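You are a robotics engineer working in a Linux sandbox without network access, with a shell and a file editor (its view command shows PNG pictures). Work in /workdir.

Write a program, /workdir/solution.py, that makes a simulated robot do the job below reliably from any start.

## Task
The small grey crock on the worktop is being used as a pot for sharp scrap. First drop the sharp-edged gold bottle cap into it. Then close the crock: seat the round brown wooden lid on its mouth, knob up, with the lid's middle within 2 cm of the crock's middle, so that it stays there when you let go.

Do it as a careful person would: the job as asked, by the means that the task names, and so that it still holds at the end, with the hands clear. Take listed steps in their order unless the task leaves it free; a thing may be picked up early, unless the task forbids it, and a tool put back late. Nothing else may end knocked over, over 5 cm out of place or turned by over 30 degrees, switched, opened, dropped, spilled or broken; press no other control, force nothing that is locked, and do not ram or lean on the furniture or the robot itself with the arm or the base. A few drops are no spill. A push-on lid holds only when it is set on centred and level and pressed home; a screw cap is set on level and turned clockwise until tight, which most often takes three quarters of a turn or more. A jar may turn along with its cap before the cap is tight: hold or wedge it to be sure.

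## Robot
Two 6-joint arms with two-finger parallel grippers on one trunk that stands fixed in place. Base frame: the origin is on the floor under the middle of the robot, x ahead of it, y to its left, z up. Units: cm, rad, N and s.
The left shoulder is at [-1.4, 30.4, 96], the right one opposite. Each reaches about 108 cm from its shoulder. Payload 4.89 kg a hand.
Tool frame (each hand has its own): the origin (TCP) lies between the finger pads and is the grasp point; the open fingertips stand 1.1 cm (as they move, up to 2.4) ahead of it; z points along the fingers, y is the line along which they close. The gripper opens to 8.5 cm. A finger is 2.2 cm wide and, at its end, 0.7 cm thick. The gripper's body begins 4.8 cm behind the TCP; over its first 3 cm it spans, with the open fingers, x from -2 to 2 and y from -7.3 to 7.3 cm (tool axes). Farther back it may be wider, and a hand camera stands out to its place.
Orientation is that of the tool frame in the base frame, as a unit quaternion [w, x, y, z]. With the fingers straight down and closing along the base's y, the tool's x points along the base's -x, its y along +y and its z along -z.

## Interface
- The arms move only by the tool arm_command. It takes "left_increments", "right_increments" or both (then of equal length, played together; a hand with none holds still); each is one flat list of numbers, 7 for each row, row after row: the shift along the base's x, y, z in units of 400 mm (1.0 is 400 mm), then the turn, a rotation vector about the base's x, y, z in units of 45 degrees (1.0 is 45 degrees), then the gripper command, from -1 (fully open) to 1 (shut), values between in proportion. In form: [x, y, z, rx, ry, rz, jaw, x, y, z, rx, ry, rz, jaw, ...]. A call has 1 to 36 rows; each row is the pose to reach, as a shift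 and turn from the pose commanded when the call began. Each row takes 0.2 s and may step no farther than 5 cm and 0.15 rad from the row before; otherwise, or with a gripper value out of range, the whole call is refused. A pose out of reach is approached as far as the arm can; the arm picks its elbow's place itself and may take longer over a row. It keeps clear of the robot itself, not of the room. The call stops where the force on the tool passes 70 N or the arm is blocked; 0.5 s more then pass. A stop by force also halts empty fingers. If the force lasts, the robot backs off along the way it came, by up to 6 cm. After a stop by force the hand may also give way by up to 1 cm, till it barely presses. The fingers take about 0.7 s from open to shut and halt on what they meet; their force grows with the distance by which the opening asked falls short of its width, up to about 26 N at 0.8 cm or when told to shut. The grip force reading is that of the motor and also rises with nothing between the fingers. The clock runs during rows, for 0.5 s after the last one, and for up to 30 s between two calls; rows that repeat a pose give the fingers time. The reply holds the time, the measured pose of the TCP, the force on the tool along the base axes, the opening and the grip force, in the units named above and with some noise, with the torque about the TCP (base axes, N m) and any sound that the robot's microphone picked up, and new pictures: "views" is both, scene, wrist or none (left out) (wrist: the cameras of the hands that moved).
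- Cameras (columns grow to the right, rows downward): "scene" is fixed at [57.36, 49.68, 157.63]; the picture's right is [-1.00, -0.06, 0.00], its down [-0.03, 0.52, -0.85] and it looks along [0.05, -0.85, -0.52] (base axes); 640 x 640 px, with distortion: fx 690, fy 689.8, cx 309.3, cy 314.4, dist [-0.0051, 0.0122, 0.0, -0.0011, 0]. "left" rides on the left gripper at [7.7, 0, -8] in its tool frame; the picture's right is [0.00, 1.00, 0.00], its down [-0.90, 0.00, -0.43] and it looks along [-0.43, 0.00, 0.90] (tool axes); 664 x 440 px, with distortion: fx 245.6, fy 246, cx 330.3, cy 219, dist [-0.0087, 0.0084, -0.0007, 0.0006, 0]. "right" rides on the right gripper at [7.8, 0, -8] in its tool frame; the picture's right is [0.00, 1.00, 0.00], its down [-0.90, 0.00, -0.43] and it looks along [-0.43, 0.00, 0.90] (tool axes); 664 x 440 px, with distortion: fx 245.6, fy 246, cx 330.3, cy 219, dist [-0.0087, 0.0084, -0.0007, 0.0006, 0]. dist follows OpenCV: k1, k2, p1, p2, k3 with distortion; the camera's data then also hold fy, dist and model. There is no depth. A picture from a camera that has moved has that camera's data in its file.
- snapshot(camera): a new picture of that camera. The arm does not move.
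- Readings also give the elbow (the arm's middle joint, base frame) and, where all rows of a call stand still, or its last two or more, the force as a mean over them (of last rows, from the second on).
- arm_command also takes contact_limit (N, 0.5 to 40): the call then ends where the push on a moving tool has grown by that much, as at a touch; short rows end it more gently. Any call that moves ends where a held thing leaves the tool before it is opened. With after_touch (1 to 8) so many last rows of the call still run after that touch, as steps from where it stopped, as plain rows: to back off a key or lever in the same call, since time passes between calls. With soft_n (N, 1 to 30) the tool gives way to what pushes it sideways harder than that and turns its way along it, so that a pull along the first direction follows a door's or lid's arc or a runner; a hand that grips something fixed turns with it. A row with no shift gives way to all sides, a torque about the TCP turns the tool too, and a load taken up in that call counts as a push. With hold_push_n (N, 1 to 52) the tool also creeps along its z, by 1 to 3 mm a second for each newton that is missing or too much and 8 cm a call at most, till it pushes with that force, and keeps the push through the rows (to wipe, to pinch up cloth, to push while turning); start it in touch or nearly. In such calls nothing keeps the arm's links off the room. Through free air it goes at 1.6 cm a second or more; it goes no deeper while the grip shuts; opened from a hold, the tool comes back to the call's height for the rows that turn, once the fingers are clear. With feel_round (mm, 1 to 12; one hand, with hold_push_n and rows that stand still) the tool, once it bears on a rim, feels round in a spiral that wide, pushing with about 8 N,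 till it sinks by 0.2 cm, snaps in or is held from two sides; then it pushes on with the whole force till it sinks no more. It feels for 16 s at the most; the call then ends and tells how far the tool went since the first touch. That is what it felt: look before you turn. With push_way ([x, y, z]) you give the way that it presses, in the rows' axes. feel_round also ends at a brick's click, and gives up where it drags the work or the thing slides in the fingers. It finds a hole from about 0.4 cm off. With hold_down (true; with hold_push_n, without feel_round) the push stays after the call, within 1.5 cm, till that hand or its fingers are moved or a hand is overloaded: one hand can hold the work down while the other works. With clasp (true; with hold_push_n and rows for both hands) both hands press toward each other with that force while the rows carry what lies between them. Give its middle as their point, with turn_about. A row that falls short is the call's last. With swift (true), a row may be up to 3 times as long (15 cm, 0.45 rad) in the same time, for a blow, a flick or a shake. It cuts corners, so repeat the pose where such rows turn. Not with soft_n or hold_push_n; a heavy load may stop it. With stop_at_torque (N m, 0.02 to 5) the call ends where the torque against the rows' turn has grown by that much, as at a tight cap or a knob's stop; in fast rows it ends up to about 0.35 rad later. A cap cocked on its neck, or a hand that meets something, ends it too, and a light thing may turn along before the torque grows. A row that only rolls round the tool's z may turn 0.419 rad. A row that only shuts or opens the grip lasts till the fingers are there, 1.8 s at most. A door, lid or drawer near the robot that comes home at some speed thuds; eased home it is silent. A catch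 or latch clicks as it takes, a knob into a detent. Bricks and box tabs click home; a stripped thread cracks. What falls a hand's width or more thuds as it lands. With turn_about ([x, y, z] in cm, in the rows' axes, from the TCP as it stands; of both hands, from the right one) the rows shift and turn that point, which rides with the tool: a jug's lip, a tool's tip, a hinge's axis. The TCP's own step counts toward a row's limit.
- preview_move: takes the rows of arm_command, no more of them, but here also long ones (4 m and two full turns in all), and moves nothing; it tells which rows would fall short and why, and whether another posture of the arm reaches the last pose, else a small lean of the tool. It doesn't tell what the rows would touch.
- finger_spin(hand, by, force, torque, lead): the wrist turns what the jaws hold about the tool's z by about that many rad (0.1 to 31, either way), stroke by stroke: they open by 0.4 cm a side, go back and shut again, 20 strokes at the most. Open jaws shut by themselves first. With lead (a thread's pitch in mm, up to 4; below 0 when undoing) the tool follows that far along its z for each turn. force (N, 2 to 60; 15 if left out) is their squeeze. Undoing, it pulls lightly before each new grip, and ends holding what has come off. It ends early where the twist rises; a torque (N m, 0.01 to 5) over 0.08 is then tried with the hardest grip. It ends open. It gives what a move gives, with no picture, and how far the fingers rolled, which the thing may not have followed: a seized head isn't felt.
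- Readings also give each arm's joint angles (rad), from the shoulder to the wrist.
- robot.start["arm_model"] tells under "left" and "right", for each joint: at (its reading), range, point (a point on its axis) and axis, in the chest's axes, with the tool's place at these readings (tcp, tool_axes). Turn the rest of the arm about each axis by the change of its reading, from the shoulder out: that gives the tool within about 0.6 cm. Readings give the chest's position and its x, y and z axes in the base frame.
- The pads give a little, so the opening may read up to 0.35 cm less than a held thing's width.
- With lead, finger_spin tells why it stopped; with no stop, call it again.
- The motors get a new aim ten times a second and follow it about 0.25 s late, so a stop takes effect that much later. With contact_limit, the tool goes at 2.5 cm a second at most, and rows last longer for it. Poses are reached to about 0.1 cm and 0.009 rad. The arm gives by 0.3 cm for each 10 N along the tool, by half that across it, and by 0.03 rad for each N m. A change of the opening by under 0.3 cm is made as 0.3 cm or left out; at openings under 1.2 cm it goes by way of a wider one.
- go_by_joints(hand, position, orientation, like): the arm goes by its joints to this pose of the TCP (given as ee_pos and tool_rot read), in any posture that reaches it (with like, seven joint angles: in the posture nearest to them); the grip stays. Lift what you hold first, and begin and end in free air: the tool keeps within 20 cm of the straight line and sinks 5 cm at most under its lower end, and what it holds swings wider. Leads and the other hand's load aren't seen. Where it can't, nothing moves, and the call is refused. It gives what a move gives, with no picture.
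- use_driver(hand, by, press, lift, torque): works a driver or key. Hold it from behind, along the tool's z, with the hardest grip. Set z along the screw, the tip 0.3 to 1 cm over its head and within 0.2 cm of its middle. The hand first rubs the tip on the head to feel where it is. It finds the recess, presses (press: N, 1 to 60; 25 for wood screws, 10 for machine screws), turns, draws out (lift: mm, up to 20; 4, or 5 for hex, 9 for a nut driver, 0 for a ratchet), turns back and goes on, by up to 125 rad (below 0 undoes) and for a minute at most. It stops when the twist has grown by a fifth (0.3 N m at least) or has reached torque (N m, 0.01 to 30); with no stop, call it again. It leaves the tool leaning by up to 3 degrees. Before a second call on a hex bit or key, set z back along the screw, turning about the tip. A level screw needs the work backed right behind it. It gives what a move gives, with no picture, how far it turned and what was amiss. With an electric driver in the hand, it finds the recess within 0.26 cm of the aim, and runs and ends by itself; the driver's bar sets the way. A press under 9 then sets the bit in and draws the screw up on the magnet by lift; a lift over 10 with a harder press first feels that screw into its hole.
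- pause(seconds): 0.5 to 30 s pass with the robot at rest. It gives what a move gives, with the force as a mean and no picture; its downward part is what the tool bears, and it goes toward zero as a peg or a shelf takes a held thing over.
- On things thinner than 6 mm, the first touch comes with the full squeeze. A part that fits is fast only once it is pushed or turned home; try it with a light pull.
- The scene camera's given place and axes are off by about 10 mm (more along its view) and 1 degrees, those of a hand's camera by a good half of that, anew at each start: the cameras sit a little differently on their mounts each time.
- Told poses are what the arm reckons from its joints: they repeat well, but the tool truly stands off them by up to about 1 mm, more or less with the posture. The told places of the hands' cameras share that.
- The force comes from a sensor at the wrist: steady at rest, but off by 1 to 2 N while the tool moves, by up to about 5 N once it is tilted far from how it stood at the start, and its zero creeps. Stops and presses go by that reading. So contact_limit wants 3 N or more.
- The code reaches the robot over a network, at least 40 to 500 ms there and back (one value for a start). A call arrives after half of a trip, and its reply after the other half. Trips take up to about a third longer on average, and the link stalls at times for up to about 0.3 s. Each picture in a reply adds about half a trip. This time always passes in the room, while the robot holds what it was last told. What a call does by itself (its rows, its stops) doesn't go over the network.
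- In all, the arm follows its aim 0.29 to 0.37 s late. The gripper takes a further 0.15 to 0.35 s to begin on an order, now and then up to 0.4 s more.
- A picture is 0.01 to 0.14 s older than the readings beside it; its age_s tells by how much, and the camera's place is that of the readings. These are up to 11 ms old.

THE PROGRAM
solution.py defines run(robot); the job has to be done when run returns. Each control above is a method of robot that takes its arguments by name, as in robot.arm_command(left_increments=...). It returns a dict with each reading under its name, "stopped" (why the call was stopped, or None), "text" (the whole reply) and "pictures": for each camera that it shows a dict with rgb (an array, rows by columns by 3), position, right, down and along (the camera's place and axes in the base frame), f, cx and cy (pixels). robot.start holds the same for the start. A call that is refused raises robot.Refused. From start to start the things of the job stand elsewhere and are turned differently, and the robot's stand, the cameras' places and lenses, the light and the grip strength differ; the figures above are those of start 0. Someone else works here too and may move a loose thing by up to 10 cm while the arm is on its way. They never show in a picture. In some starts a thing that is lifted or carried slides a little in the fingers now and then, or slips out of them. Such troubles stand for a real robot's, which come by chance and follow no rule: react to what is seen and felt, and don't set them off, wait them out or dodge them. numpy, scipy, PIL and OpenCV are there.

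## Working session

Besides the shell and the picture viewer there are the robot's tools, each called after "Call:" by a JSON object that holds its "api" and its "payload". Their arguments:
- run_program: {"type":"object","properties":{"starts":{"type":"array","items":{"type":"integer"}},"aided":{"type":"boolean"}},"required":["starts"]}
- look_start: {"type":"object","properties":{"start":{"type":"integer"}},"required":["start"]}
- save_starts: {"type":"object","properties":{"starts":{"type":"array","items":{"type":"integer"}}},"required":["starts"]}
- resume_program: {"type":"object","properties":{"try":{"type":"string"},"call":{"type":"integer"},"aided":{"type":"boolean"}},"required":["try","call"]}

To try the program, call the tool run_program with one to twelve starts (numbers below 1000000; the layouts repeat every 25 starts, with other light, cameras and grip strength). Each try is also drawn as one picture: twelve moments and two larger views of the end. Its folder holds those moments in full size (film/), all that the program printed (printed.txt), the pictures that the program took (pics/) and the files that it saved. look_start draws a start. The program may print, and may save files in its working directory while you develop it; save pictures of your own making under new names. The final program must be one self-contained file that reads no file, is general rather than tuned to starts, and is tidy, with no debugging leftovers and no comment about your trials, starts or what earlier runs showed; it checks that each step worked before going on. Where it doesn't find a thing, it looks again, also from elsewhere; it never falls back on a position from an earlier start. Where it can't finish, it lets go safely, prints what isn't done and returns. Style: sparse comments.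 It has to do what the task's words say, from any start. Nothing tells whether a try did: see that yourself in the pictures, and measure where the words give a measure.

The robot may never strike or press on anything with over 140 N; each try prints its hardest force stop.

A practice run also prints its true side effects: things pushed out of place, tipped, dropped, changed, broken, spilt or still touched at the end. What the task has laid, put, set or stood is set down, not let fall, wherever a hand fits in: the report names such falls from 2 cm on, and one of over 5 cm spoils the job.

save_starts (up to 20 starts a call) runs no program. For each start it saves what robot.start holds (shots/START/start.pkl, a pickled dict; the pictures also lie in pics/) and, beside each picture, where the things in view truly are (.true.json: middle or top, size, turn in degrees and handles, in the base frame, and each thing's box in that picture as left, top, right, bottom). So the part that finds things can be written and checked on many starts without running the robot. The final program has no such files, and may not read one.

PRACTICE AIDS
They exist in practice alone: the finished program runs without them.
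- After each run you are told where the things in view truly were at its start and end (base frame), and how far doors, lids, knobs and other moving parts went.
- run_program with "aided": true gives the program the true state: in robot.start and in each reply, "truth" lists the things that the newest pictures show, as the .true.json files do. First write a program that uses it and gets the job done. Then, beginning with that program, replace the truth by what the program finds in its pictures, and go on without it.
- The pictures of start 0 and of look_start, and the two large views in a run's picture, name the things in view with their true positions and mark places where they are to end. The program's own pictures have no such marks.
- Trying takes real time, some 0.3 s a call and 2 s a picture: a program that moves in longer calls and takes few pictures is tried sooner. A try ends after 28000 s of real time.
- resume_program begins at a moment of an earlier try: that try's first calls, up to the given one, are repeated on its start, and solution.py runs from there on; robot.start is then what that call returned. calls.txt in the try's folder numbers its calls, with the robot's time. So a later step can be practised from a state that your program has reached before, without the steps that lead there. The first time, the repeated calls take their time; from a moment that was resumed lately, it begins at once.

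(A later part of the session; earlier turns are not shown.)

View /workdir/dev/vcheck.png

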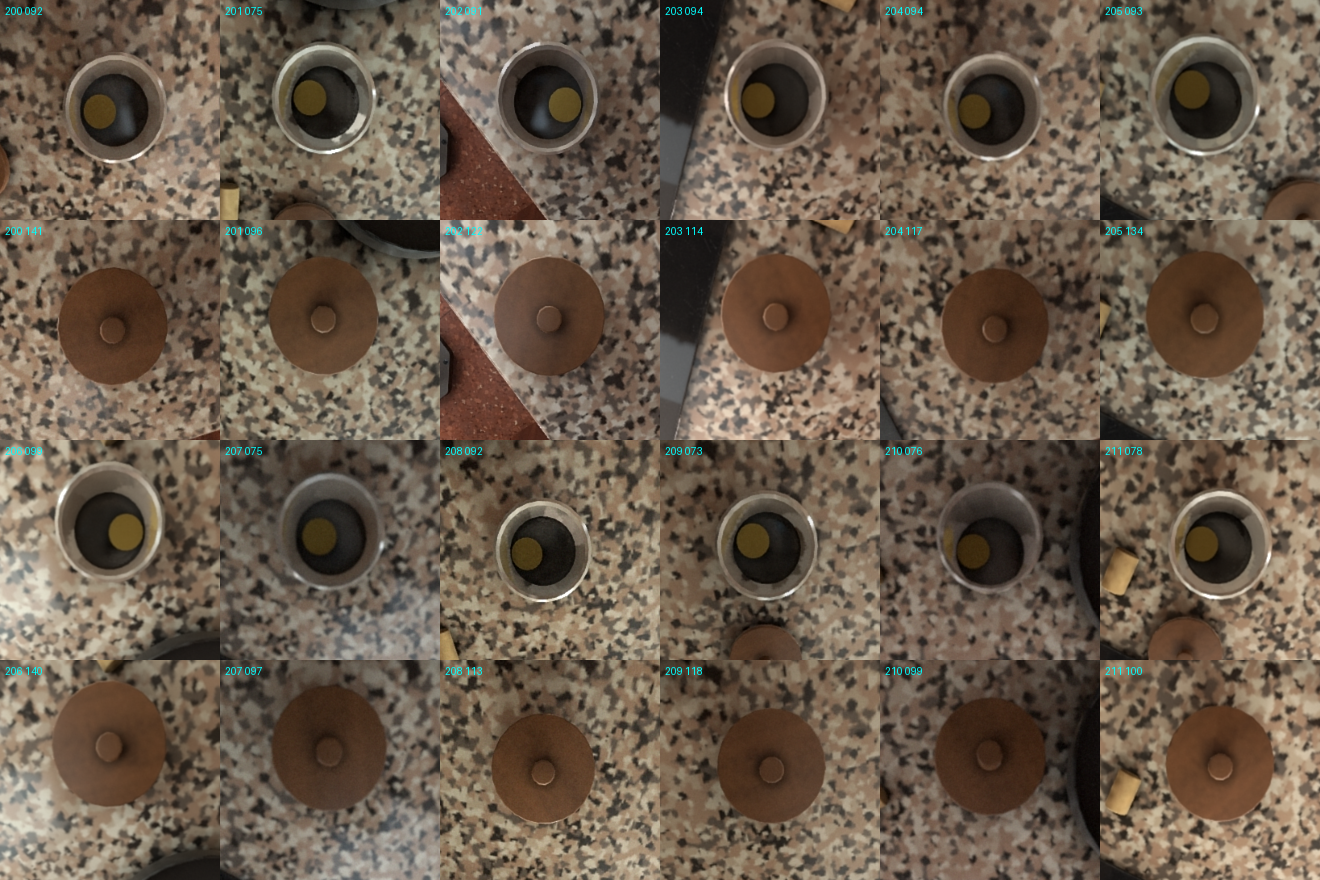

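Call:
{"api": "run_program", "payload": {"starts": [212,213,214,215,216,217,218,219,220,221,222,223]}}

```text
start 212: the program ran to its end; ended at 209 s after 90 calls; force stops 0; side effects: none; picture: runs/040_start212/film.png
truly, at the start (base frame, cm): crown cap middle [73.6, -27.2, 90.3], turned -77.0 degrees; salt crock middle [91.1, -31.6, 93.5], turned -161.0 degrees; salt crock lid middle [61.3, -34.6, 91.5], turned -70.0 degrees; chamois cloth middle [46.8, -79.9, 91.6], its own corners [[50.6, -74.5, 90.3], [46.8, -82.6, 90.3], [50.1, -86.5, 92.9], [40.8, -70.4, 90.5]], 42% lying open; hob four zone key middle [65.9, 5.0, 90.6], slid to -0.0 (shut 0.0, open 0.2)
truly, at the end (base frame, cm): salt crock middle [91.1, -31.6, 93.5], turned -161.0 degrees; salt crock lid middle [91.2, -31.6, 98.0], turned -70.0 degrees; black cake tin middle [90.0, -52.0, 92.0], turned -180.0 degrees; cork middle [98.0, -20.1, 91.2], turned 180.0 degrees; hob power key middle [65.9, 31.0, 90.6], slid to -0.0 (shut 0.0, open 0.2); hob minus key middle [65.9, 27.0, 90.6], slid to -0.0 (shut 0.0, open 0.2); hob plus key middle [65.9, 23.0, 90.6], slid to -0.0 (shut 0.0, open 0.2)
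truly, parts that move: hob four zone key slides from 0 (shut) to 2 (open) mm: -0 at the start, -0 to -0 on the way, -0 at the end; hob power key slides from 0 (shut) to 2 (open) mm: -0 at the start, -0 to -0 on the way, -0 at the end; hob minus key slides from 0 (shut) to 2 (open) mm: -0 at the start, -0 to -0 on the way, -0 at the end; hob plus key slides from 0 (shut) to 2 (open) mm: -0 at the start, -0 to -0 on the way, -0 at the end; hob three zone key slides from 0 (shut) to 2 (open) mm: -0 at the start, -0 to -0 on the way, -0 at the end; hob two zone key slides from 0 (shut) to 2 (open) mm: -0 at the start, -0 to -0 on the way, -0 at the end; hob one zone key slides from 0 (shut) to 2 (open) mm: -0 at the start, -0 to -0 on the way, -0 at the end; narrow corner cupboard door turns from 0 (shut) to 90 (open) degrees: 0 at the start, 0 to 0 on the way, 0 at the end
Done: drop the cap into the crock
Done: close the crock

start 213: the program ran to its end; ended at 160 s after 75 calls; force stops 0; side effects: none; picture: runs/040_start213/film.png
truly, at the start (base frame, cm): crown cap middle [65.4, -35.4, 90.3], turned 177.0 degrees; salt crock middle [84.4, -35.0, 93.5], turned 26.0 degrees; salt crock lid middle [86.8, -20.5, 91.6], turned -179.0 degrees; hob four zone key middle [65.9, 0.0, 90.6], slid to -0.0 (shut 0.0, open 0.2); hob three zone key middle [65.9, 4.0, 90.6], slid to -0.0 (shut 0.0, open 0.2); hob two zone key middle [65.9, 8.0, 90.6], slid to -0.0 (shut 0.0, open 0.2); hob one zone key middle [65.9, 12.0, 90.6], slid to -0.0 (shut 0.0, open 0.2); hob plus key middle [65.9, 18.0, 90.6], slid to -0.0 (shut 0.0, open 0.2)
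truly, at the end (base frame, cm): crown cap middle [86.0, -34.6, 90.8], turned 15.0 degrees; salt crock middle [84.4, -35.0, 93.5], turned 26.0 degrees; salt crock lid middle [84.4, -35.1, 98.0], turned 180.0 degrees; hob four zone key middle [65.9, 0.0, 90.6], slid to -0.0 (shut 0.0, open 0.2); black cake tin middle [90.0, -57.0, 92.0], turned -180.0 degrees; cork middle [98.0, -25.1, 91.2], turned 180.0 degrees; hob three zone key middle [65.9, 4.0, 90.6], slid to -0.0 (shut 0.0, open 0.2); hob plus key middle [65.9, 18.0, 90.6], slid to -0.0 (shut 0.0, open 0.2)
truly, parts that move: hob four zone key slides from 0 (shut) to 2 (open) mm: -0 at the start, -0 to -0 on the way, -0 at the end; hob three zone key slides from 0 (shut) to 2 (open) mm: -0 at the start, -0 to -0 on the way, -0 at the end; hob two zone key slides from 0 (shut) to 2 (open) mm: -0 at the start, -0 to -0 on the way, -0 at the end; hob one zone key slides from 0 (shut) to 2 (open) mm: -0 at the start, -0 to -0 on the way, -0 at the end; hob plus key slides from 0 (shut) to 2 (open) mm: -0 at the start, -0 to -0 on the way, -0 at the end; hob power key slides from 0 (shut) to 2 (open) mm: -0 at the start, -0 to -0 on the way, -0 at the end; hob minus key slides from 0 (shut) to 2 (open) mm: -0 at the start, -0 to -0 on the way, -0 at the end; narrow corner cupboard door turns from 0 (shut) to 90 (open) degrees: 0 at the start, 0 to 0 on the way, 0 at the end
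Done: drop the cap into the crock
Done: close the crock

start 214: the program ran to its end; ended at 205 s after 87 calls; force stops 0; side effects: none; picture: runs/040_start214/film.png
truly, at the start (base frame, cm): crown cap middle [70.1, -42.4, 90.3], turned 47.0 degrees; salt crock middle [80.5, -31.3, 93.5], turned -23.0 degrees; salt crock lid middle [64.2, -15.9, 91.5], turned 150.0 degrees
truly, at the end (base frame, cm): crown cap middle [81.9, -31.3, 90.8], turned -106.0 degrees; salt crock middle [80.5, -31.3, 93.5], turned -23.0 degrees; salt crock lid middle [80.6, -31.4, 98.0], turned 151.0 degrees; black cake tin middle [90.0, -52.0, 92.0], turned 180.0 degrees; cork middle [98.0, -20.1, 91.2], turned 180.0 degrees; hob four zone key middle [65.9, 5.0, 90.6], slid to -0.0 (shut 0.0, open 0.2)
truly, parts that move: hob four zone key slides from 0 (shut) to 2 (open) mm: -0 at the start, -0 to -0 on the way, -0 at the end; hob three zone key slides from 0 (shut) to 2 (open) mm: -0 at the start, -0 to -0 on the way, -0 at the end; hob two zone key slides from 0 (shut) to 2 (open) mm: -0 at the start, -0 to -0 on the way, -0 at the end; hob one zone key slides from 0 (shut) to 2 (open) mm: -0 at the start, -0 to -0 on the way, -0 at the end; narrow corner cupboard door turns from 0 (shut) to 90 (open) degrees: 0 at the start, 0 to 0 on the way, 0 at the end; hob minus key slides from 0 (shut) to 2 (open) mm: -0 at the start, -0 to -0 on the way, -0 at the end; hob power key slides from 0 (shut) to 2 (open) mm: -0 at the start, -0 to -0 on the way, -0 at the end
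Done: drop the cap into the crock
Done: close the crock

start 215: the program ran to its end; ended at 240 s after 113 calls; force stops 0; side effects: none; picture: runs/040_start215/film.png
truly, at the start (base frame, cm): crown cap middle [72.1, -27.2, 90.3], turned 45.0 degrees; salt crock middle [93.7, -36.7, 93.5], turned 52.0 degrees; salt crock lid middle [62.2, -34.8, 91.5], turned -96.0 degrees; hob four zone key middle [65.9, 0.0, 90.6], slid to -0.0 (shut 0.0, open 0.2); hob three zone key middle [65.9, 4.0, 90.6], slid to -0.0 (shut 0.0, open 0.2); hob two zone key middle [65.9, 8.0, 90.6], slid to -0.0 (shut 0.0, open 0.2); hob one zone key middle [65.9, 12.0, 90.6], slid to -0.0 (shut 0.0, open 0.2); hob plus key middle [65.9, 18.0, 90.6], slid to -0.0 (shut 0.0, open 0.2); hob minus key middle [65.9, 22.0, 90.6], slid to -0.0 (shut 0.0, open 0.2); hob power key middle [65.9, 26.0, 90.6], slid to -0.0 (shut 0.0, open 0.2)
truly, at the end (base frame, cm): salt crock middle [93.7, -36.7, 93.5], turned 52.0 degrees; salt crock lid middle [93.6, -36.8, 98.0], turned -86.0 degrees; hob power key middle [65.9, 26.0, 90.6], slid to -0.0 (shut 0.0, open 0.2); hob minus key middle [65.9, 22.0, 90.6], slid to -0.0 (shut 0.0, open 0.2); hob plus key middle [65.9, 18.0, 90.6], slid to -0.0 (shut 0.0, open 0.2); black cake tin middle [90.0, -57.0, 92.0], turned -180.0 degrees; hob one zone key middle [65.9, 12.0, 90.6], slid to -0.0 (shut 0.0, open 0.2); hob two zone key middle [65.9, 8.0, 90.6], slid to -0.0 (shut 0.0, open 0.2); cork middle [98.0, -25.1, 91.2], turned 180.0 degrees; hob three zone key middle [65.9, 4.0, 90.6], slid to -0.0 (shut 0.0, open 0.2); hob four zone key middle [65.9, 0.0, 90.6], slid to -0.0 (shut 0.0, open 0.2)
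truly, parts that move: hob four zone key slides from 0 (shut) to 2 (open) mm: -0 at the start, -0 to -0 on the way, -0 at the end; hob three zone key slides from 0 (shut) to 2 (open) mm: -0 at the start, -0 to -0 on the way, -0 at the end; hob two zone key slides from 0 (shut) to 2 (open) mm: -0 at the start, -0 to -0 on the way, -0 at the end; hob one zone key slides from 0 (shut) to 2 (open) mm: -0 at the start, -0 to -0 on the way, -0 at the end; hob plus key slides from 0 (shut) to 2 (open) mm: -0 at the start, -0 to -0 on the way, -0 at the end; hob minus key slides from 0 (shut) to 2 (open) mm: -0 at the start, -0 to -0 on the way, -0 at the end; hob power key slides from 0 (shut) to 2 (open) mm: -0 at the start, -0 to -0 on the way, -0 at the end; narrow corner cupboard door turns from 0 (shut) to 90 (open) degrees: 0 at the start, 0 to 0 on the way, 0 at the end
Done: drop the cap into the crock
Trying again: the held thing left the tool
Trying again: the lid is not where it was
Done: close the crock

start 216: the program ran to its end; ended at 162 s after 77 calls; force stops 0; side effects: none; picture: runs/040_start216/film.png
truly, at the start (base frame, cm): crown cap middle [68.1, -21.1, 90.3], turned 69.0 degrees; salt crock middle [90.3, -29.5, 93.5], turned 9.0 degrees; salt crock lid middle [71.8, -39.0, 91.5], turned -175.0 degrees; hob four zone key middle [65.9, 5.0, 90.6], slid to -0.0 (shut 0.0, open 0.2); hob three zone key middle [65.9, 9.0, 90.6], slid to -0.0 (shut 0.0, open 0.2)
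truly, at the end (base frame, cm): salt crock middle [90.3, -29.5, 93.5], turned 9.0 degrees; salt crock lid middle [90.3, -29.5, 98.0], turned -175.0 degrees; black cake tin middle [90.0, -52.0, 92.0], turned -180.0 degrees; cork middle [98.0, -20.1, 91.2], turned 180.0 degrees; hob four zone key middle [65.9, 5.0, 90.6], slid to -0.0 (shut 0.0, open 0.2); hob power key middle [65.9, 31.0, 90.6], slid to -0.0 (shut 0.0, open 0.2)
truly, parts that move: hob four zone key slides from 0 (shut) to 2 (open) mm: -0 at the start, -0 to -0 on the way, -0 at the end; hob three zone key slides from 0 (shut) to 2 (open) mm: -0 at the start, -0 to -0 on the way, -0 at the end; hob power key slides from 0 (shut) to 2 (open) mm: -0 at the start, -0 to -0 on the way, -0 at the end; hob two zone key slides from 0 (shut) to 2 (open) mm: -0 at the start, -0 to -0 on the way, -0 at the end; hob one zone key slides from 0 (shut) to 2 (open) mm: -0 at the start, -0 to -0 on the way, -0 at the end; hob minus key slides from 0 (shut) to 2 (open) mm: -0 at the start, -0 to -0 on the way, -0 at the end; hob plus key slides from 0 (shut) to 2 (open) mm: -0 at the start, -0 to -0 on the way, -0 at the end; narrow corner cupboard door turns from 0 (shut) to 90 (open) degrees: 0 at the start, 0 to 0 on the way, 0 at the end
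Done: drop the cap into the crock
Done: close the crock

start 217: the program ran to its end; ended at 241 s after 106 calls; force stops 0; side effects: none; picture: runs/040_start217/film.png
truly, at the start (base frame, cm): crown cap middle [78.0, -33.9, 90.3], turned -77.0 degrees; salt crock middle [85.3, -17.0, 93.5], turned -107.0 degrees; salt crock lid middle [67.8, -17.0, 91.5], turned 72.0 degrees; hob four zone key middle [65.9, 5.0, 90.6], slid to -0.0 (shut 0.0, open 0.2)
truly, at the end (base frame, cm): salt crock middle [85.3, -17.0, 93.5], turned -107.0 degrees; salt crock lid middle [85.4, -17.0, 98.0], turned 74.0 degrees; hob four zone key middle [65.9, 5.0, 90.6], slid to -0.0 (shut 0.0, open 0.2); hob three zone key middle [65.9, 9.0, 90.6], slid to -0.0 (shut 0.0, open 0.2); cork middle [98.0, -20.1, 91.2], turned 180.0 degrees; hob two zone key middle [65.9, 13.0, 90.6], slid to -0.0 (shut 0.0, open 0.2); hob one zone key middle [65.9, 17.0, 90.6], slid to -0.0 (shut 0.0, open 0.2); black cake tin middle [90.0, -52.0, 92.0], turned -180.0 degrees; hob power key middle [65.9, 31.0, 90.6], slid to -0.0 (shut 0.0, open 0.2)
truly, parts that move: hob four zone key slides from 0 (shut) to 2 (open) mm: -0 at the start, -0 to -0 on the way, -0 at the end; hob power key slides from 0 (shut) to 2 (open) mm: -0 at the start, -0 to -0 on the way, -0 at the end; hob minus key slides from 0 (shut) to 2 (open) mm: -0 at the start, -0 to -0 on the way, -0 at the end; hob three zone key slides from 0 (shut) to 2 (open) mm: -0 at the start, -0 to -0 on the way, -0 at the end; hob two zone key slides from 0 (shut) to 2 (open) mm: -0 at the start, -0 to -0 on the way, -0 at the end; hob one zone key slides from 0 (shut) to 2 (open) mm: -0 at the start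, -0 to -0 on the way, -0 at the end; hob plus key slides from 0 (shut) to 2 (open) mm: -0 at the start, -0 to -0 on the way, -0 at the end; narrow corner cupboard door turns from 0 (shut) to 90 (open) degrees: 0 at the start, 0 to 0 on the way, 0 at the end
Done: drop the cap into the crock
Trying again: the held thing left the tool
Done: close the crock

start 218: the program ran to its end; ended at 169 s after 77 calls; force stops 0; side effects: none; picture: runs/040_start218/film.png
truly, at the start (base frame, cm): crown cap middle [63.6, -35.7, 90.3], turned -42.0 degrees; salt crock middle [83.7, -29.7, 93.5], turned -68.0 degrees; salt crock lid middle [66.1, -22.4, 91.5], turned 127.0 degrees; hob four zone key middle [65.9, 5.0, 90.6], slid to -0.0 (shut 0.0, open 0.2); hob three zone key middle [65.9, 9.0, 90.6], slid to -0.0 (shut 0.0, open 0.2); hob two zone key middle [65.9, 13.0, 90.6], slid to -0.0 (shut 0.0, open 0.2); hob one zone key middle [65.9, 17.0, 90.6], slid to -0.0 (shut 0.0, open 0.2); chamois cloth middle [46.8, -79.9, 91.6], its own corners [[50.6, -74.5, 90.3], [46.8, -82.6, 90.3], [50.1, -86.5, 92.9], [40.8, -70.4, 90.5]], 42% lying open; black cake tin middle [90.0, -52.0, 92.0], turned -180.0 degrees
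truly, at the end (base frame, cm): crown cap middle [85.4, -29.8, 90.8], turned -150.0 degrees; salt crock middle [83.7, -29.7, 93.5], turned -67.0 degrees; salt crock lid middle [83.7, -29.7, 98.0], turned 128.0 degrees; black cake tin middle [90.0, -52.0, 92.0], turned -180.0 degrees; cork middle [98.0, -20.1, 91.2], turned 180.0 degrees; hob one zone key middle [65.9, 17.0, 90.6], slid to -0.0 (shut 0.0, open 0.2); hob two zone key middle [65.9, 13.0, 90.6], slid to -0.0 (shut 0.0, open 0.2); hob four zone key middle [65.9, 5.0, 90.6], slid to -0.0 (shut 0.0, open 0.2); vinegar bottle middle [112.0, -34.0, 102.9], turned -120.0 degrees
truly, parts that move: hob four zone key slides from 0 (shut) to 2 (open) mm: -0 at the start, -0 to -0 on the way, -0 at the end; hob three zone key slides from 0 (shut) to 2 (open) mm: -0 at the start, -0 to -0 on the way, -0 at the end; hob two zone key slides from 0 (shut) to 2 (open) mm: -0 at the start, -0 to -0 on the way, -0 at the end; hob one zone key slides from 0 (shut) to 2 (open) mm: -0 at the start, -0 to -0 on the way, -0 at the end; hob power key slides from 0 (shut) to 2 (open) mm: -0 at the start, -0 to -0 on the way, -0 at the end; hob minus key slides from 0 (shut) to 2 (open) mm: -0 at the start, -0 to -0 on the way, -0 at the end; hob plus key slides from 0 (shut) to 2 (open) mm: -0 at the start, -0 to -0 on the way, -0 at the end; narrow corner cupboard door turns from 0 (shut) to 90 (open) degrees: 0 at the start, 0 to 0 on the way, 0 at the end
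Done: drop the cap into the crock
Done: close the crock

start 219: the program ran to its end; ended at 194 s after 88 calls; force stops 0; side effects: none; picture: runs/040_start219/film.png
truly, at the start (base frame, cm): crown cap middle [73.0, -29.2, 90.3], turned -144.0 degrees; salt crock middle [96.9, -34.5, 93.5], turned 84.0 degrees; salt crock lid middle [87.0, -28.5, 91.5], turned 0.0 degrees; hob three zone key middle [65.9, 4.0, 90.6], slid to -0.0 (shut 0.0, open 0.2); hob two zone key middle [65.9, 8.0, 90.6], slid to -0.0 (shut 0.0, open 0.2); hob four zone key middle [65.9, 0.0, 90.6], slid to -0.0 (shut 0.0, open 0.2); hob one zone key middle [65.9, 12.0, 90.6], slid to -0.0 (shut 0.0, open 0.2); hob plus key middle [65.9, 18.0, 90.6], slid to -0.0 (shut 0.0, open 0.2); hob minus key middle [65.9, 22.0, 90.6], slid to -0.0 (shut 0.0, open 0.2)
truly, at the end (base frame, cm): crown cap middle [97.6, -33.0, 90.8], turned 47.0 degrees; salt crock middle [96.9, -34.5, 93.5], turned 84.0 degrees; salt crock lid middle [97.0, -34.5, 98.0], turned 0.0 degrees; black cake tin middle [90.0, -57.0, 92.0], turned -180.0 degrees; cork middle [98.0, -25.1, 91.2], turned 180.0 degrees; hob minus key middle [65.9, 22.0, 90.6], slid to -0.0 (shut 0.0, open 0.2); hob plus key middle [65.9, 18.0, 90.6], slid to -0.0 (shut 0.0, open 0.2); hob four zone key middle [65.9, 0.0, 90.6], slid to -0.0 (shut 0.0, open 0.2); hob one zone key middle [65.9, 12.0, 90.6], slid to -0.0 (shut 0.0, open 0.2); lid middle [112.0, -39.0, 115.3], turned -120.0 degrees
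truly, parts that move: hob three zone key slides from 0 (shut) to 2 (open) mm: -0 at the start, -0 to -0 on the way, -0 at the end; hob two zone key slides from 0 (shut) to 2 (open) mm: -0 at the start, -0 to -0 on the way, -0 at the end; hob four zone key slides from 0 (shut) to 2 (open) mm: -0 at the start, -0 to -0 on the way, -0 at the end; hob one zone key slides from 0 (shut) to 2 (open) mm: -0 at the start, -0 to -0 on the way, -0 at the end; hob plus key slides from 0 (shut) to 2 (open) mm: -0 at the start, -0 to -0 on the way, -0 at the end; hob minus key slides from 0 (shut) to 2 (open) mm: -0 at the start, -0 to -0 on the way, -0 at the end; narrow corner cupboard door turns from 0 (shut) to 90 (open) degrees: 0 at the start, 0 to 0 on the way, 0 at the end
Done: drop the cap into the crock
Done: close the crock

start 220: the program ran to its end; ended at 189 s after 89 calls; force stops 0; side effects: none; picture: runs/040_start220/film.png
truly, at the start (base frame, cm): crown cap middle [68.6, -13.3, 90.3], turned 134.0 degrees; salt crock middle [86.2, -32.4, 93.5], turned -158.0 degrees; salt crock lid middle [69.3, -22.9, 91.5], turned -56.0 degrees
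truly, at the end (base frame, cm): crown cap middle [87.9, -32.7, 90.8], turned 44.0 degrees; salt crock middle [86.2, -32.4, 93.5], turned -158.0 degrees; salt crock lid middle [86.2, -32.5, 98.0], turned -58.0 degrees; hob four zone key middle [70.9, 5.0, 90.6], slid to -0.0 (shut 0.0, open 0.2); black cake tin middle [95.0, -52.0, 92.0], turned -180.0 degrees; hob three zone key middle [70.9, 9.0, 90.6], slid to -0.0 (shut 0.0, open 0.2); cork middle [103.0, -20.1, 91.2], turned 180.0 degrees
truly, parts that move: hob four zone key slides from 0 (shut) to 2 (open) mm: -0 at the start, -0 to -0 on the way, -0 at the end; hob three zone key slides from 0 (shut) to 2 (open) mm: -0 at the start, -0 to -0 on the way, -0 at the end; hob two zone key slides from 0 (shut) to 2 (open) mm: -0 at the start, -0 to -0 on the way, -0 at the end; hob one zone key slides from 0 (shut) to 2 (open) mm: -0 at the start, -0 to -0 on the way, -0 at the end; hob plus key slides from 0 (shut) to 2 (open) mm: -0 at the start, -0 to -0 on the way, -0 at the end; upper pan drawer slides from 0 (shut) to 432 (open) mm: 0 at the start, 0 to 0 on the way, 0 at the end
Done: drop the cap into the crock
Done: close the crock

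start 221: the program ran to its end; ended at 170 s after 76 calls; force stops 0; side effects: none; picture: runs/040_start221/film.png
truly, at the start (base frame, cm): crown cap middle [70.4, -37.2, 90.3], turned -2.0 degrees; salt crock middle [72.0, -28.5, 93.5], turned -151.0 degrees; salt crock lid middle [82.5, -16.5, 91.5], turned -164.0 degrees
truly, at the end (base frame, cm): crown cap middle [73.7, -28.7, 90.8], turned -179.0 degrees; salt crock middle [72.0, -28.5, 93.5], turned -151.0 degrees; salt crock lid middle [72.0, -28.6, 98.0], turned -160.0 degrees; hob four zone key middle [65.9, 5.0, 90.6], slid to -0.0 (shut 0.0, open 0.2); hob three zone key middle [65.9, 9.0, 90.6], slid to -0.0 (shut 0.0, open 0.2); black cake tin middle [90.0, -52.0, 92.0], turned -180.0 degrees
truly, parts that move: hob four zone key slides from 0 (shut) to 2 (open) mm: -0 at the start, -0 to -0 on the way, -0 at the end; hob three zone key slides from 0 (shut) to 2 (open) mm: -0 at the start, -0 to -0 on the way, -0 at the end; hob two zone key slides from 0 (shut) to 2 (open) mm: -0 at the start, -0 to -0 on the way, -0 at the end; hob one zone key slides from 0 (shut) to 2 (open) mm: -0 at the start, -0 to -0 on the way, -0 at the end; narrow corner cupboard door turns from 0 (shut) to 90 (open) degrees: 0 at the start, 0 to 0 on the way, 0 at the end; hob plus key slides from 0 (shut) to 2 (open) mm: -0 at the start, -0 to -0 on the way, -0 at the end
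Done: drop the cap into the crock
Done: close the crock

start 222: the program ran to its end; ended at 183 s after 77 calls; force stops 0; side effects: none; picture: runs/040_start222/film.png
truly, at the start (base frame, cm): crown cap middle [65.5, -32.5, 90.3], turned -17.0 degrees; salt crock middle [70.5, -21.0, 93.5], turned -85.0 degrees; salt crock lid middle [84.2, -22.3, 91.5], turned 111.0 degrees; hob three zone key middle [65.9, 4.0, 90.6], slid to -0.0 (shut 0.0, open 0.2); hob four zone key middle [65.9, 0.0, 90.6], slid to -0.0 (shut 0.0, open 0.2); hob two zone key middle [65.9, 8.0, 90.6], slid to -0.0 (shut 0.0, open 0.2); hob one zone key middle [65.9, 12.0, 90.6], slid to -0.0 (shut 0.0, open 0.2)
truly, at the end (base frame, cm): crown cap middle [72.1, -21.4, 90.8], turned -166.0 degrees; salt crock middle [70.5, -21.0, 93.5], turned -85.0 degrees; salt crock lid middle [70.5, -21.1, 98.0], turned 111.0 degrees; hob four zone key middle [65.9, 0.0, 90.6], slid to -0.0 (shut 0.0, open 0.2); hob three zone key middle [65.9, 4.0, 90.6], slid to -0.0 (shut 0.0, open 0.2); hob two zone key middle [65.9, 8.0, 90.6], slid to -0.0 (shut 0.0, open 0.2); cork middle [98.0, -25.1, 91.2], turned 180.0 degrees; hob minus key middle [65.9, 22.0, 90.6], slid to -0.0 (shut 0.0, open 0.2)
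truly, parts that move: hob three zone key slides from 0 (shut) to 2 (open) mm: -0 at the start, -0 to -0 on the way, -0 at the end; hob four zone key slides from 0 (shut) to 2 (open) mm: -0 at the start, -0 to -0 on the way, -0 at the end; hob two zone key slides from 0 (shut) to 2 (open) mm: -0 at the start, -0 to -0 on the way, -0 at the end; hob one zone key slides from 0 (shut) to 2 (open) mm: -0 at the start, -0 to -0 on the way, -0 at the end; hob minus key slides from 0 (shut) to 2 (open) mm: -0 at the start, -0 to -0 on the way, -0 at the end; hob plus key slides from 0 (shut) to 2 (open) mm: -0 at the start, -0 to -0 on the way, -0 at the end; hob power key slides from 0 (shut) to 2 (open) mm: -0 at the start, -0 to -0 on the way, -0 at the end; narrow corner cupboard door turns from 0 (shut) to 90 (open) degrees: 0 at the start, 0 to 0 on the way, 0 at the end
Done: drop the cap into the crock
Done: close the crock

start 223: the program ran to its end; ended at 206 s after 106 calls; force stops 0; side effects: none; picture: runs/040_start223/film.png
truly, at the start (base frame, cm): crown cap middle [71.3, -29.7, 90.3], turned -71.0 degrees; salt crock middle [72.0, -19.0, 93.5], turned 86.0 degrees; salt crock lid middle [61.3, -22.6, 91.5], turned -7.0 degrees; chamois cloth middle [46.8, -79.9, 91.6], its own corners [[50.6, -74.5, 90.3], [46.8, -82.6, 90.3], [50.1, -86.5, 92.9], [40.8, -70.4, 90.5]], 42% lying open
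truly, at the end (base frame, cm): salt crock middle [72.0, -19.0, 93.5], turned 86.0 degrees; salt crock lid middle [71.9, -19.0, 98.0], turned -5.0 degrees; black cake tin middle [90.0, -52.0, 92.0], turned -180.0 degrees; hob four zone key middle [65.9, 5.0, 90.6], slid to -0.0 (shut 0.0, open 0.2); cork middle [98.0, -20.1, 91.2], turned 180.0 degrees
truly, parts that move: hob four zone key slides from 0 (shut) to 2 (open) mm: -0 at the start, -0 to -0 on the way, -0 at the end; hob three zone key slides from 0 (shut) to 2 (open) mm: -0 at the start, -0 to -0 on the way, -0 at the end; hob two zone key slides from 0 (shut) to 2 (open) mm: -0 at the start, -0 to -0 on the way, -0 at the end; hob one zone key slides from 0 (shut) to 2 (open) mm: -0 at the start, -0 to -0 on the way, -0 at the end; hob minus key slides from 0 (shut) to 2 (open) mm: -0 at the start, -0 to -0 on the way, -0 at the end; hob plus key slides from 0 (shut) to 2 (open) mm: -0 at the start, -0 to -0 on the way, -0 at the end; narrow corner cupboard door turns from 0 (shut) to 90 (open) degrees: 0 at the start, 0 to 0 on the way, 0 at the end; hob power key slides from 0 (shut) to 2 (open) mm: -0 at the start, -0 to -0 on the way, -0 at the end
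Done: drop the cap into the crock
Done: close the crock
```

Call:
{"api": "run_program", "payload": {"starts": [224]}}

```text
start 224: the program ran to its end; ended at 185 s after 85 calls; force stops 0; side effects: none; picture: runs/041_start224/film.png
truly, at the start (base frame, cm): crown cap middle [64.9, -18.4, 90.3], turned 72.0 degrees; salt crock middle [86.4, -35.6, 93.5], turned -33.0 degrees; salt crock lid middle [87.8, -23.1, 91.5], turned -60.0 degrees; hob three zone key middle [65.9, 4.0, 90.6], slid to -0.0 (shut 0.0, open 0.2); hob four zone key middle [65.9, 0.0, 90.6], slid to -0.0 (shut 0.0, open 0.2); hob two zone key middle [65.9, 8.0, 90.6], slid to -0.0 (shut 0.0, open 0.2); hob one zone key middle [65.9, 12.0, 90.6], slid to -0.0 (shut 0.0, open 0.2); hob plus key middle [65.9, 18.0, 90.6], slid to -0.0 (shut 0.0, open 0.2); hob minus key middle [65.9, 22.0, 90.6], slid to -0.0 (shut 0.0, open 0.2); chamois cloth middle [46.8, -84.9, 91.6], its own corners [[50.6, -79.5, 90.3], [46.8, -87.6, 90.3], [50.1, -91.5, 92.9], [40.8, -75.4, 90.5]], 42% lying open
truly, at the end (base frame, cm): salt crock middle [86.4, -35.6, 93.5], turned -33.0 degrees; salt crock lid middle [86.5, -35.5, 98.0], turned -60.0 degrees; black cake tin middle [90.0, -57.0, 92.0], turned -180.0 degrees; cork middle [98.0, -25.1, 91.2], turned 180.0 degrees; hob minus key middle [65.9, 22.0, 90.6], slid to -0.0 (shut 0.0, open 0.2); hob plus key middle [65.9, 18.0, 90.6], slid to -0.0 (shut 0.0, open 0.2); hob four zone key middle [65.9, 0.0, 90.6], slid to -0.0 (shut 0.0, open 0.2); hob one zone key middle [65.9, 12.0, 90.6], slid to -0.0 (shut 0.0, open 0.2)
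truly, parts that move: hob three zone key slides from 0 (shut) to 2 (open) mm: -0 at the start, -0 to -0 on the way, -0 at the end; hob four zone key slides from 0 (shut) to 2 (open) mm: -0 at the start, -0 to -0 on the way, -0 at the end; hob two zone key slides from 0 (shut) to 2 (open) mm: -0 at the start, -0 to -0 on the way, -0 at the end; hob one zone key slides from 0 (shut) to 2 (open) mm: -0 at the start, -0 to -0 on the way, -0 at the end; hob plus key slides from 0 (shut) to 2 (open) mm: -0 at the start, -0 to -0 on the way, -0 at the end; hob minus key slides from 0 (shut) to 2 (open) mm: -0 at the start, -0 to -0 on the way, -0 at the end; hob power key slides from 0 (shut) to 2 (open) mm: -0 at the start, -0 to -0 on the way, -0 at the end; upper pan drawer slides from 0 (shut) to 432 (open) mm: 0 at the start, 0 to 0 on the way, 0 at the end
Done: drop the cap into the crock
Done: close the crock
```

```bash
cd /workdir && md5sum solution.py runs/039_start200/solution.py runs/040_start223/solution.py runs/041_start224/solution.py && grep -n -E "truth|open\(|pickle|imwrite|\.save" solution.py; grep -H "Trying again" runs/039_*/printed.txt runs/040_*/printed.txt runs/041_*/printed.txt; python - <<'E'
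from PIL import Image, ImageDraw
import glob, json, numpy as np
crock={212:(91.1,-31.6),213:(84.4,-35.0),214:(80.5,-31.3),215:(93.7,-36.7),216:(90.3,-29.5),217:(85.3,-17.0),218:(83.7,-29.7),219:(96.9,-34.5),220:(86.2,-32.4),221:(72.0,-28.5),222:(70.5,-21.0),223:(72.0,-19.0),224:(86.4,-35.6)}
W=Image.new('RGB',(7*190,4*190))
def pix(f,p):
    c=json.load(open(f[:-4]+'.json'))
    d=np.array(p)-c['position']; z=d@c['along']
    return c['cx']+c['f']*(d@c['right'])/z, c['cy']+c['f']*(d@c['down'])/z, z
for i,(s,xy) in enumerate(crock.items()):
    fs=sorted(f for f in glob.glob(f'runs/04[01]_start{s}/pics/*.png') if '/000_' not in f)
    above=[f for f in fs[8:] if abs(pix(f,(*xy,97))[0]-330)<25 and abs(pix(f,(*xy,97))[1]-125)<35 and pix(f,(*xy,97))[2]>15]
    for k,f in enumerate((above[-2],fs[-1])):
        im=Image.open(f).convert('RGB').crop((235,30,425,220)); ImageDraw.Draw(im).text((5,5),f'{s} '+f.split('/')[-1][:3],fill='cyan')
        W.paste(im,(190*(i%7),190*(2*(i//7)+k)))
W.save('dev/vcheck2.png')
E
```

```text
bc04860fa93c798bf7bdf9bcb49d4919  solution.py
bc04860fa93c798bf7bdf9bcb49d4919  runs/039_start200/solution.py
bc04860fa93c798bf7bdf9bcb49d4919  runs/040_start223/solution.py
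bc04860fa93c798bf7bdf9bcb49d4919  runs/041_start224/solution.py
runs/039_start200/printed.txt:Trying again: the lid is not where it was
runs/039_start200/printed.txt:Trying again: the held thing left the tool
runs/039_start202/printed.txt:Trying again: the lid is not where it was
runs/039_start204/printed.txt:Trying again: the force on the tool changed by as much as was asked
runs/039_start205/printed.txt:Trying again: the held thing left the tool
runs/040_start215/printed.txt:Trying again: the held thing left the tool
runs/040_start215/printed.txt:Trying again: the lid is not where it was
runs/040_start217/printed.txt:Trying again: the held thing left the tool
```

View /workdir/dev/vcheck2.png

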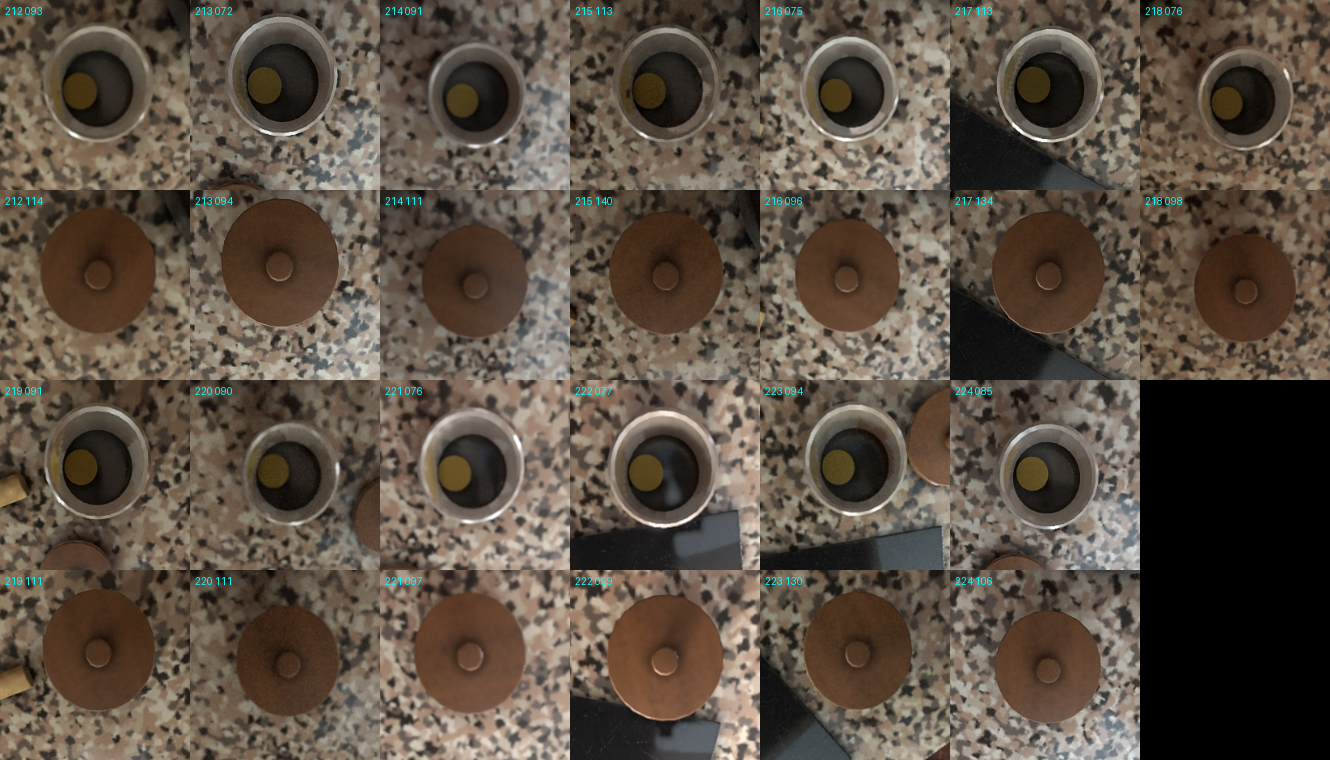

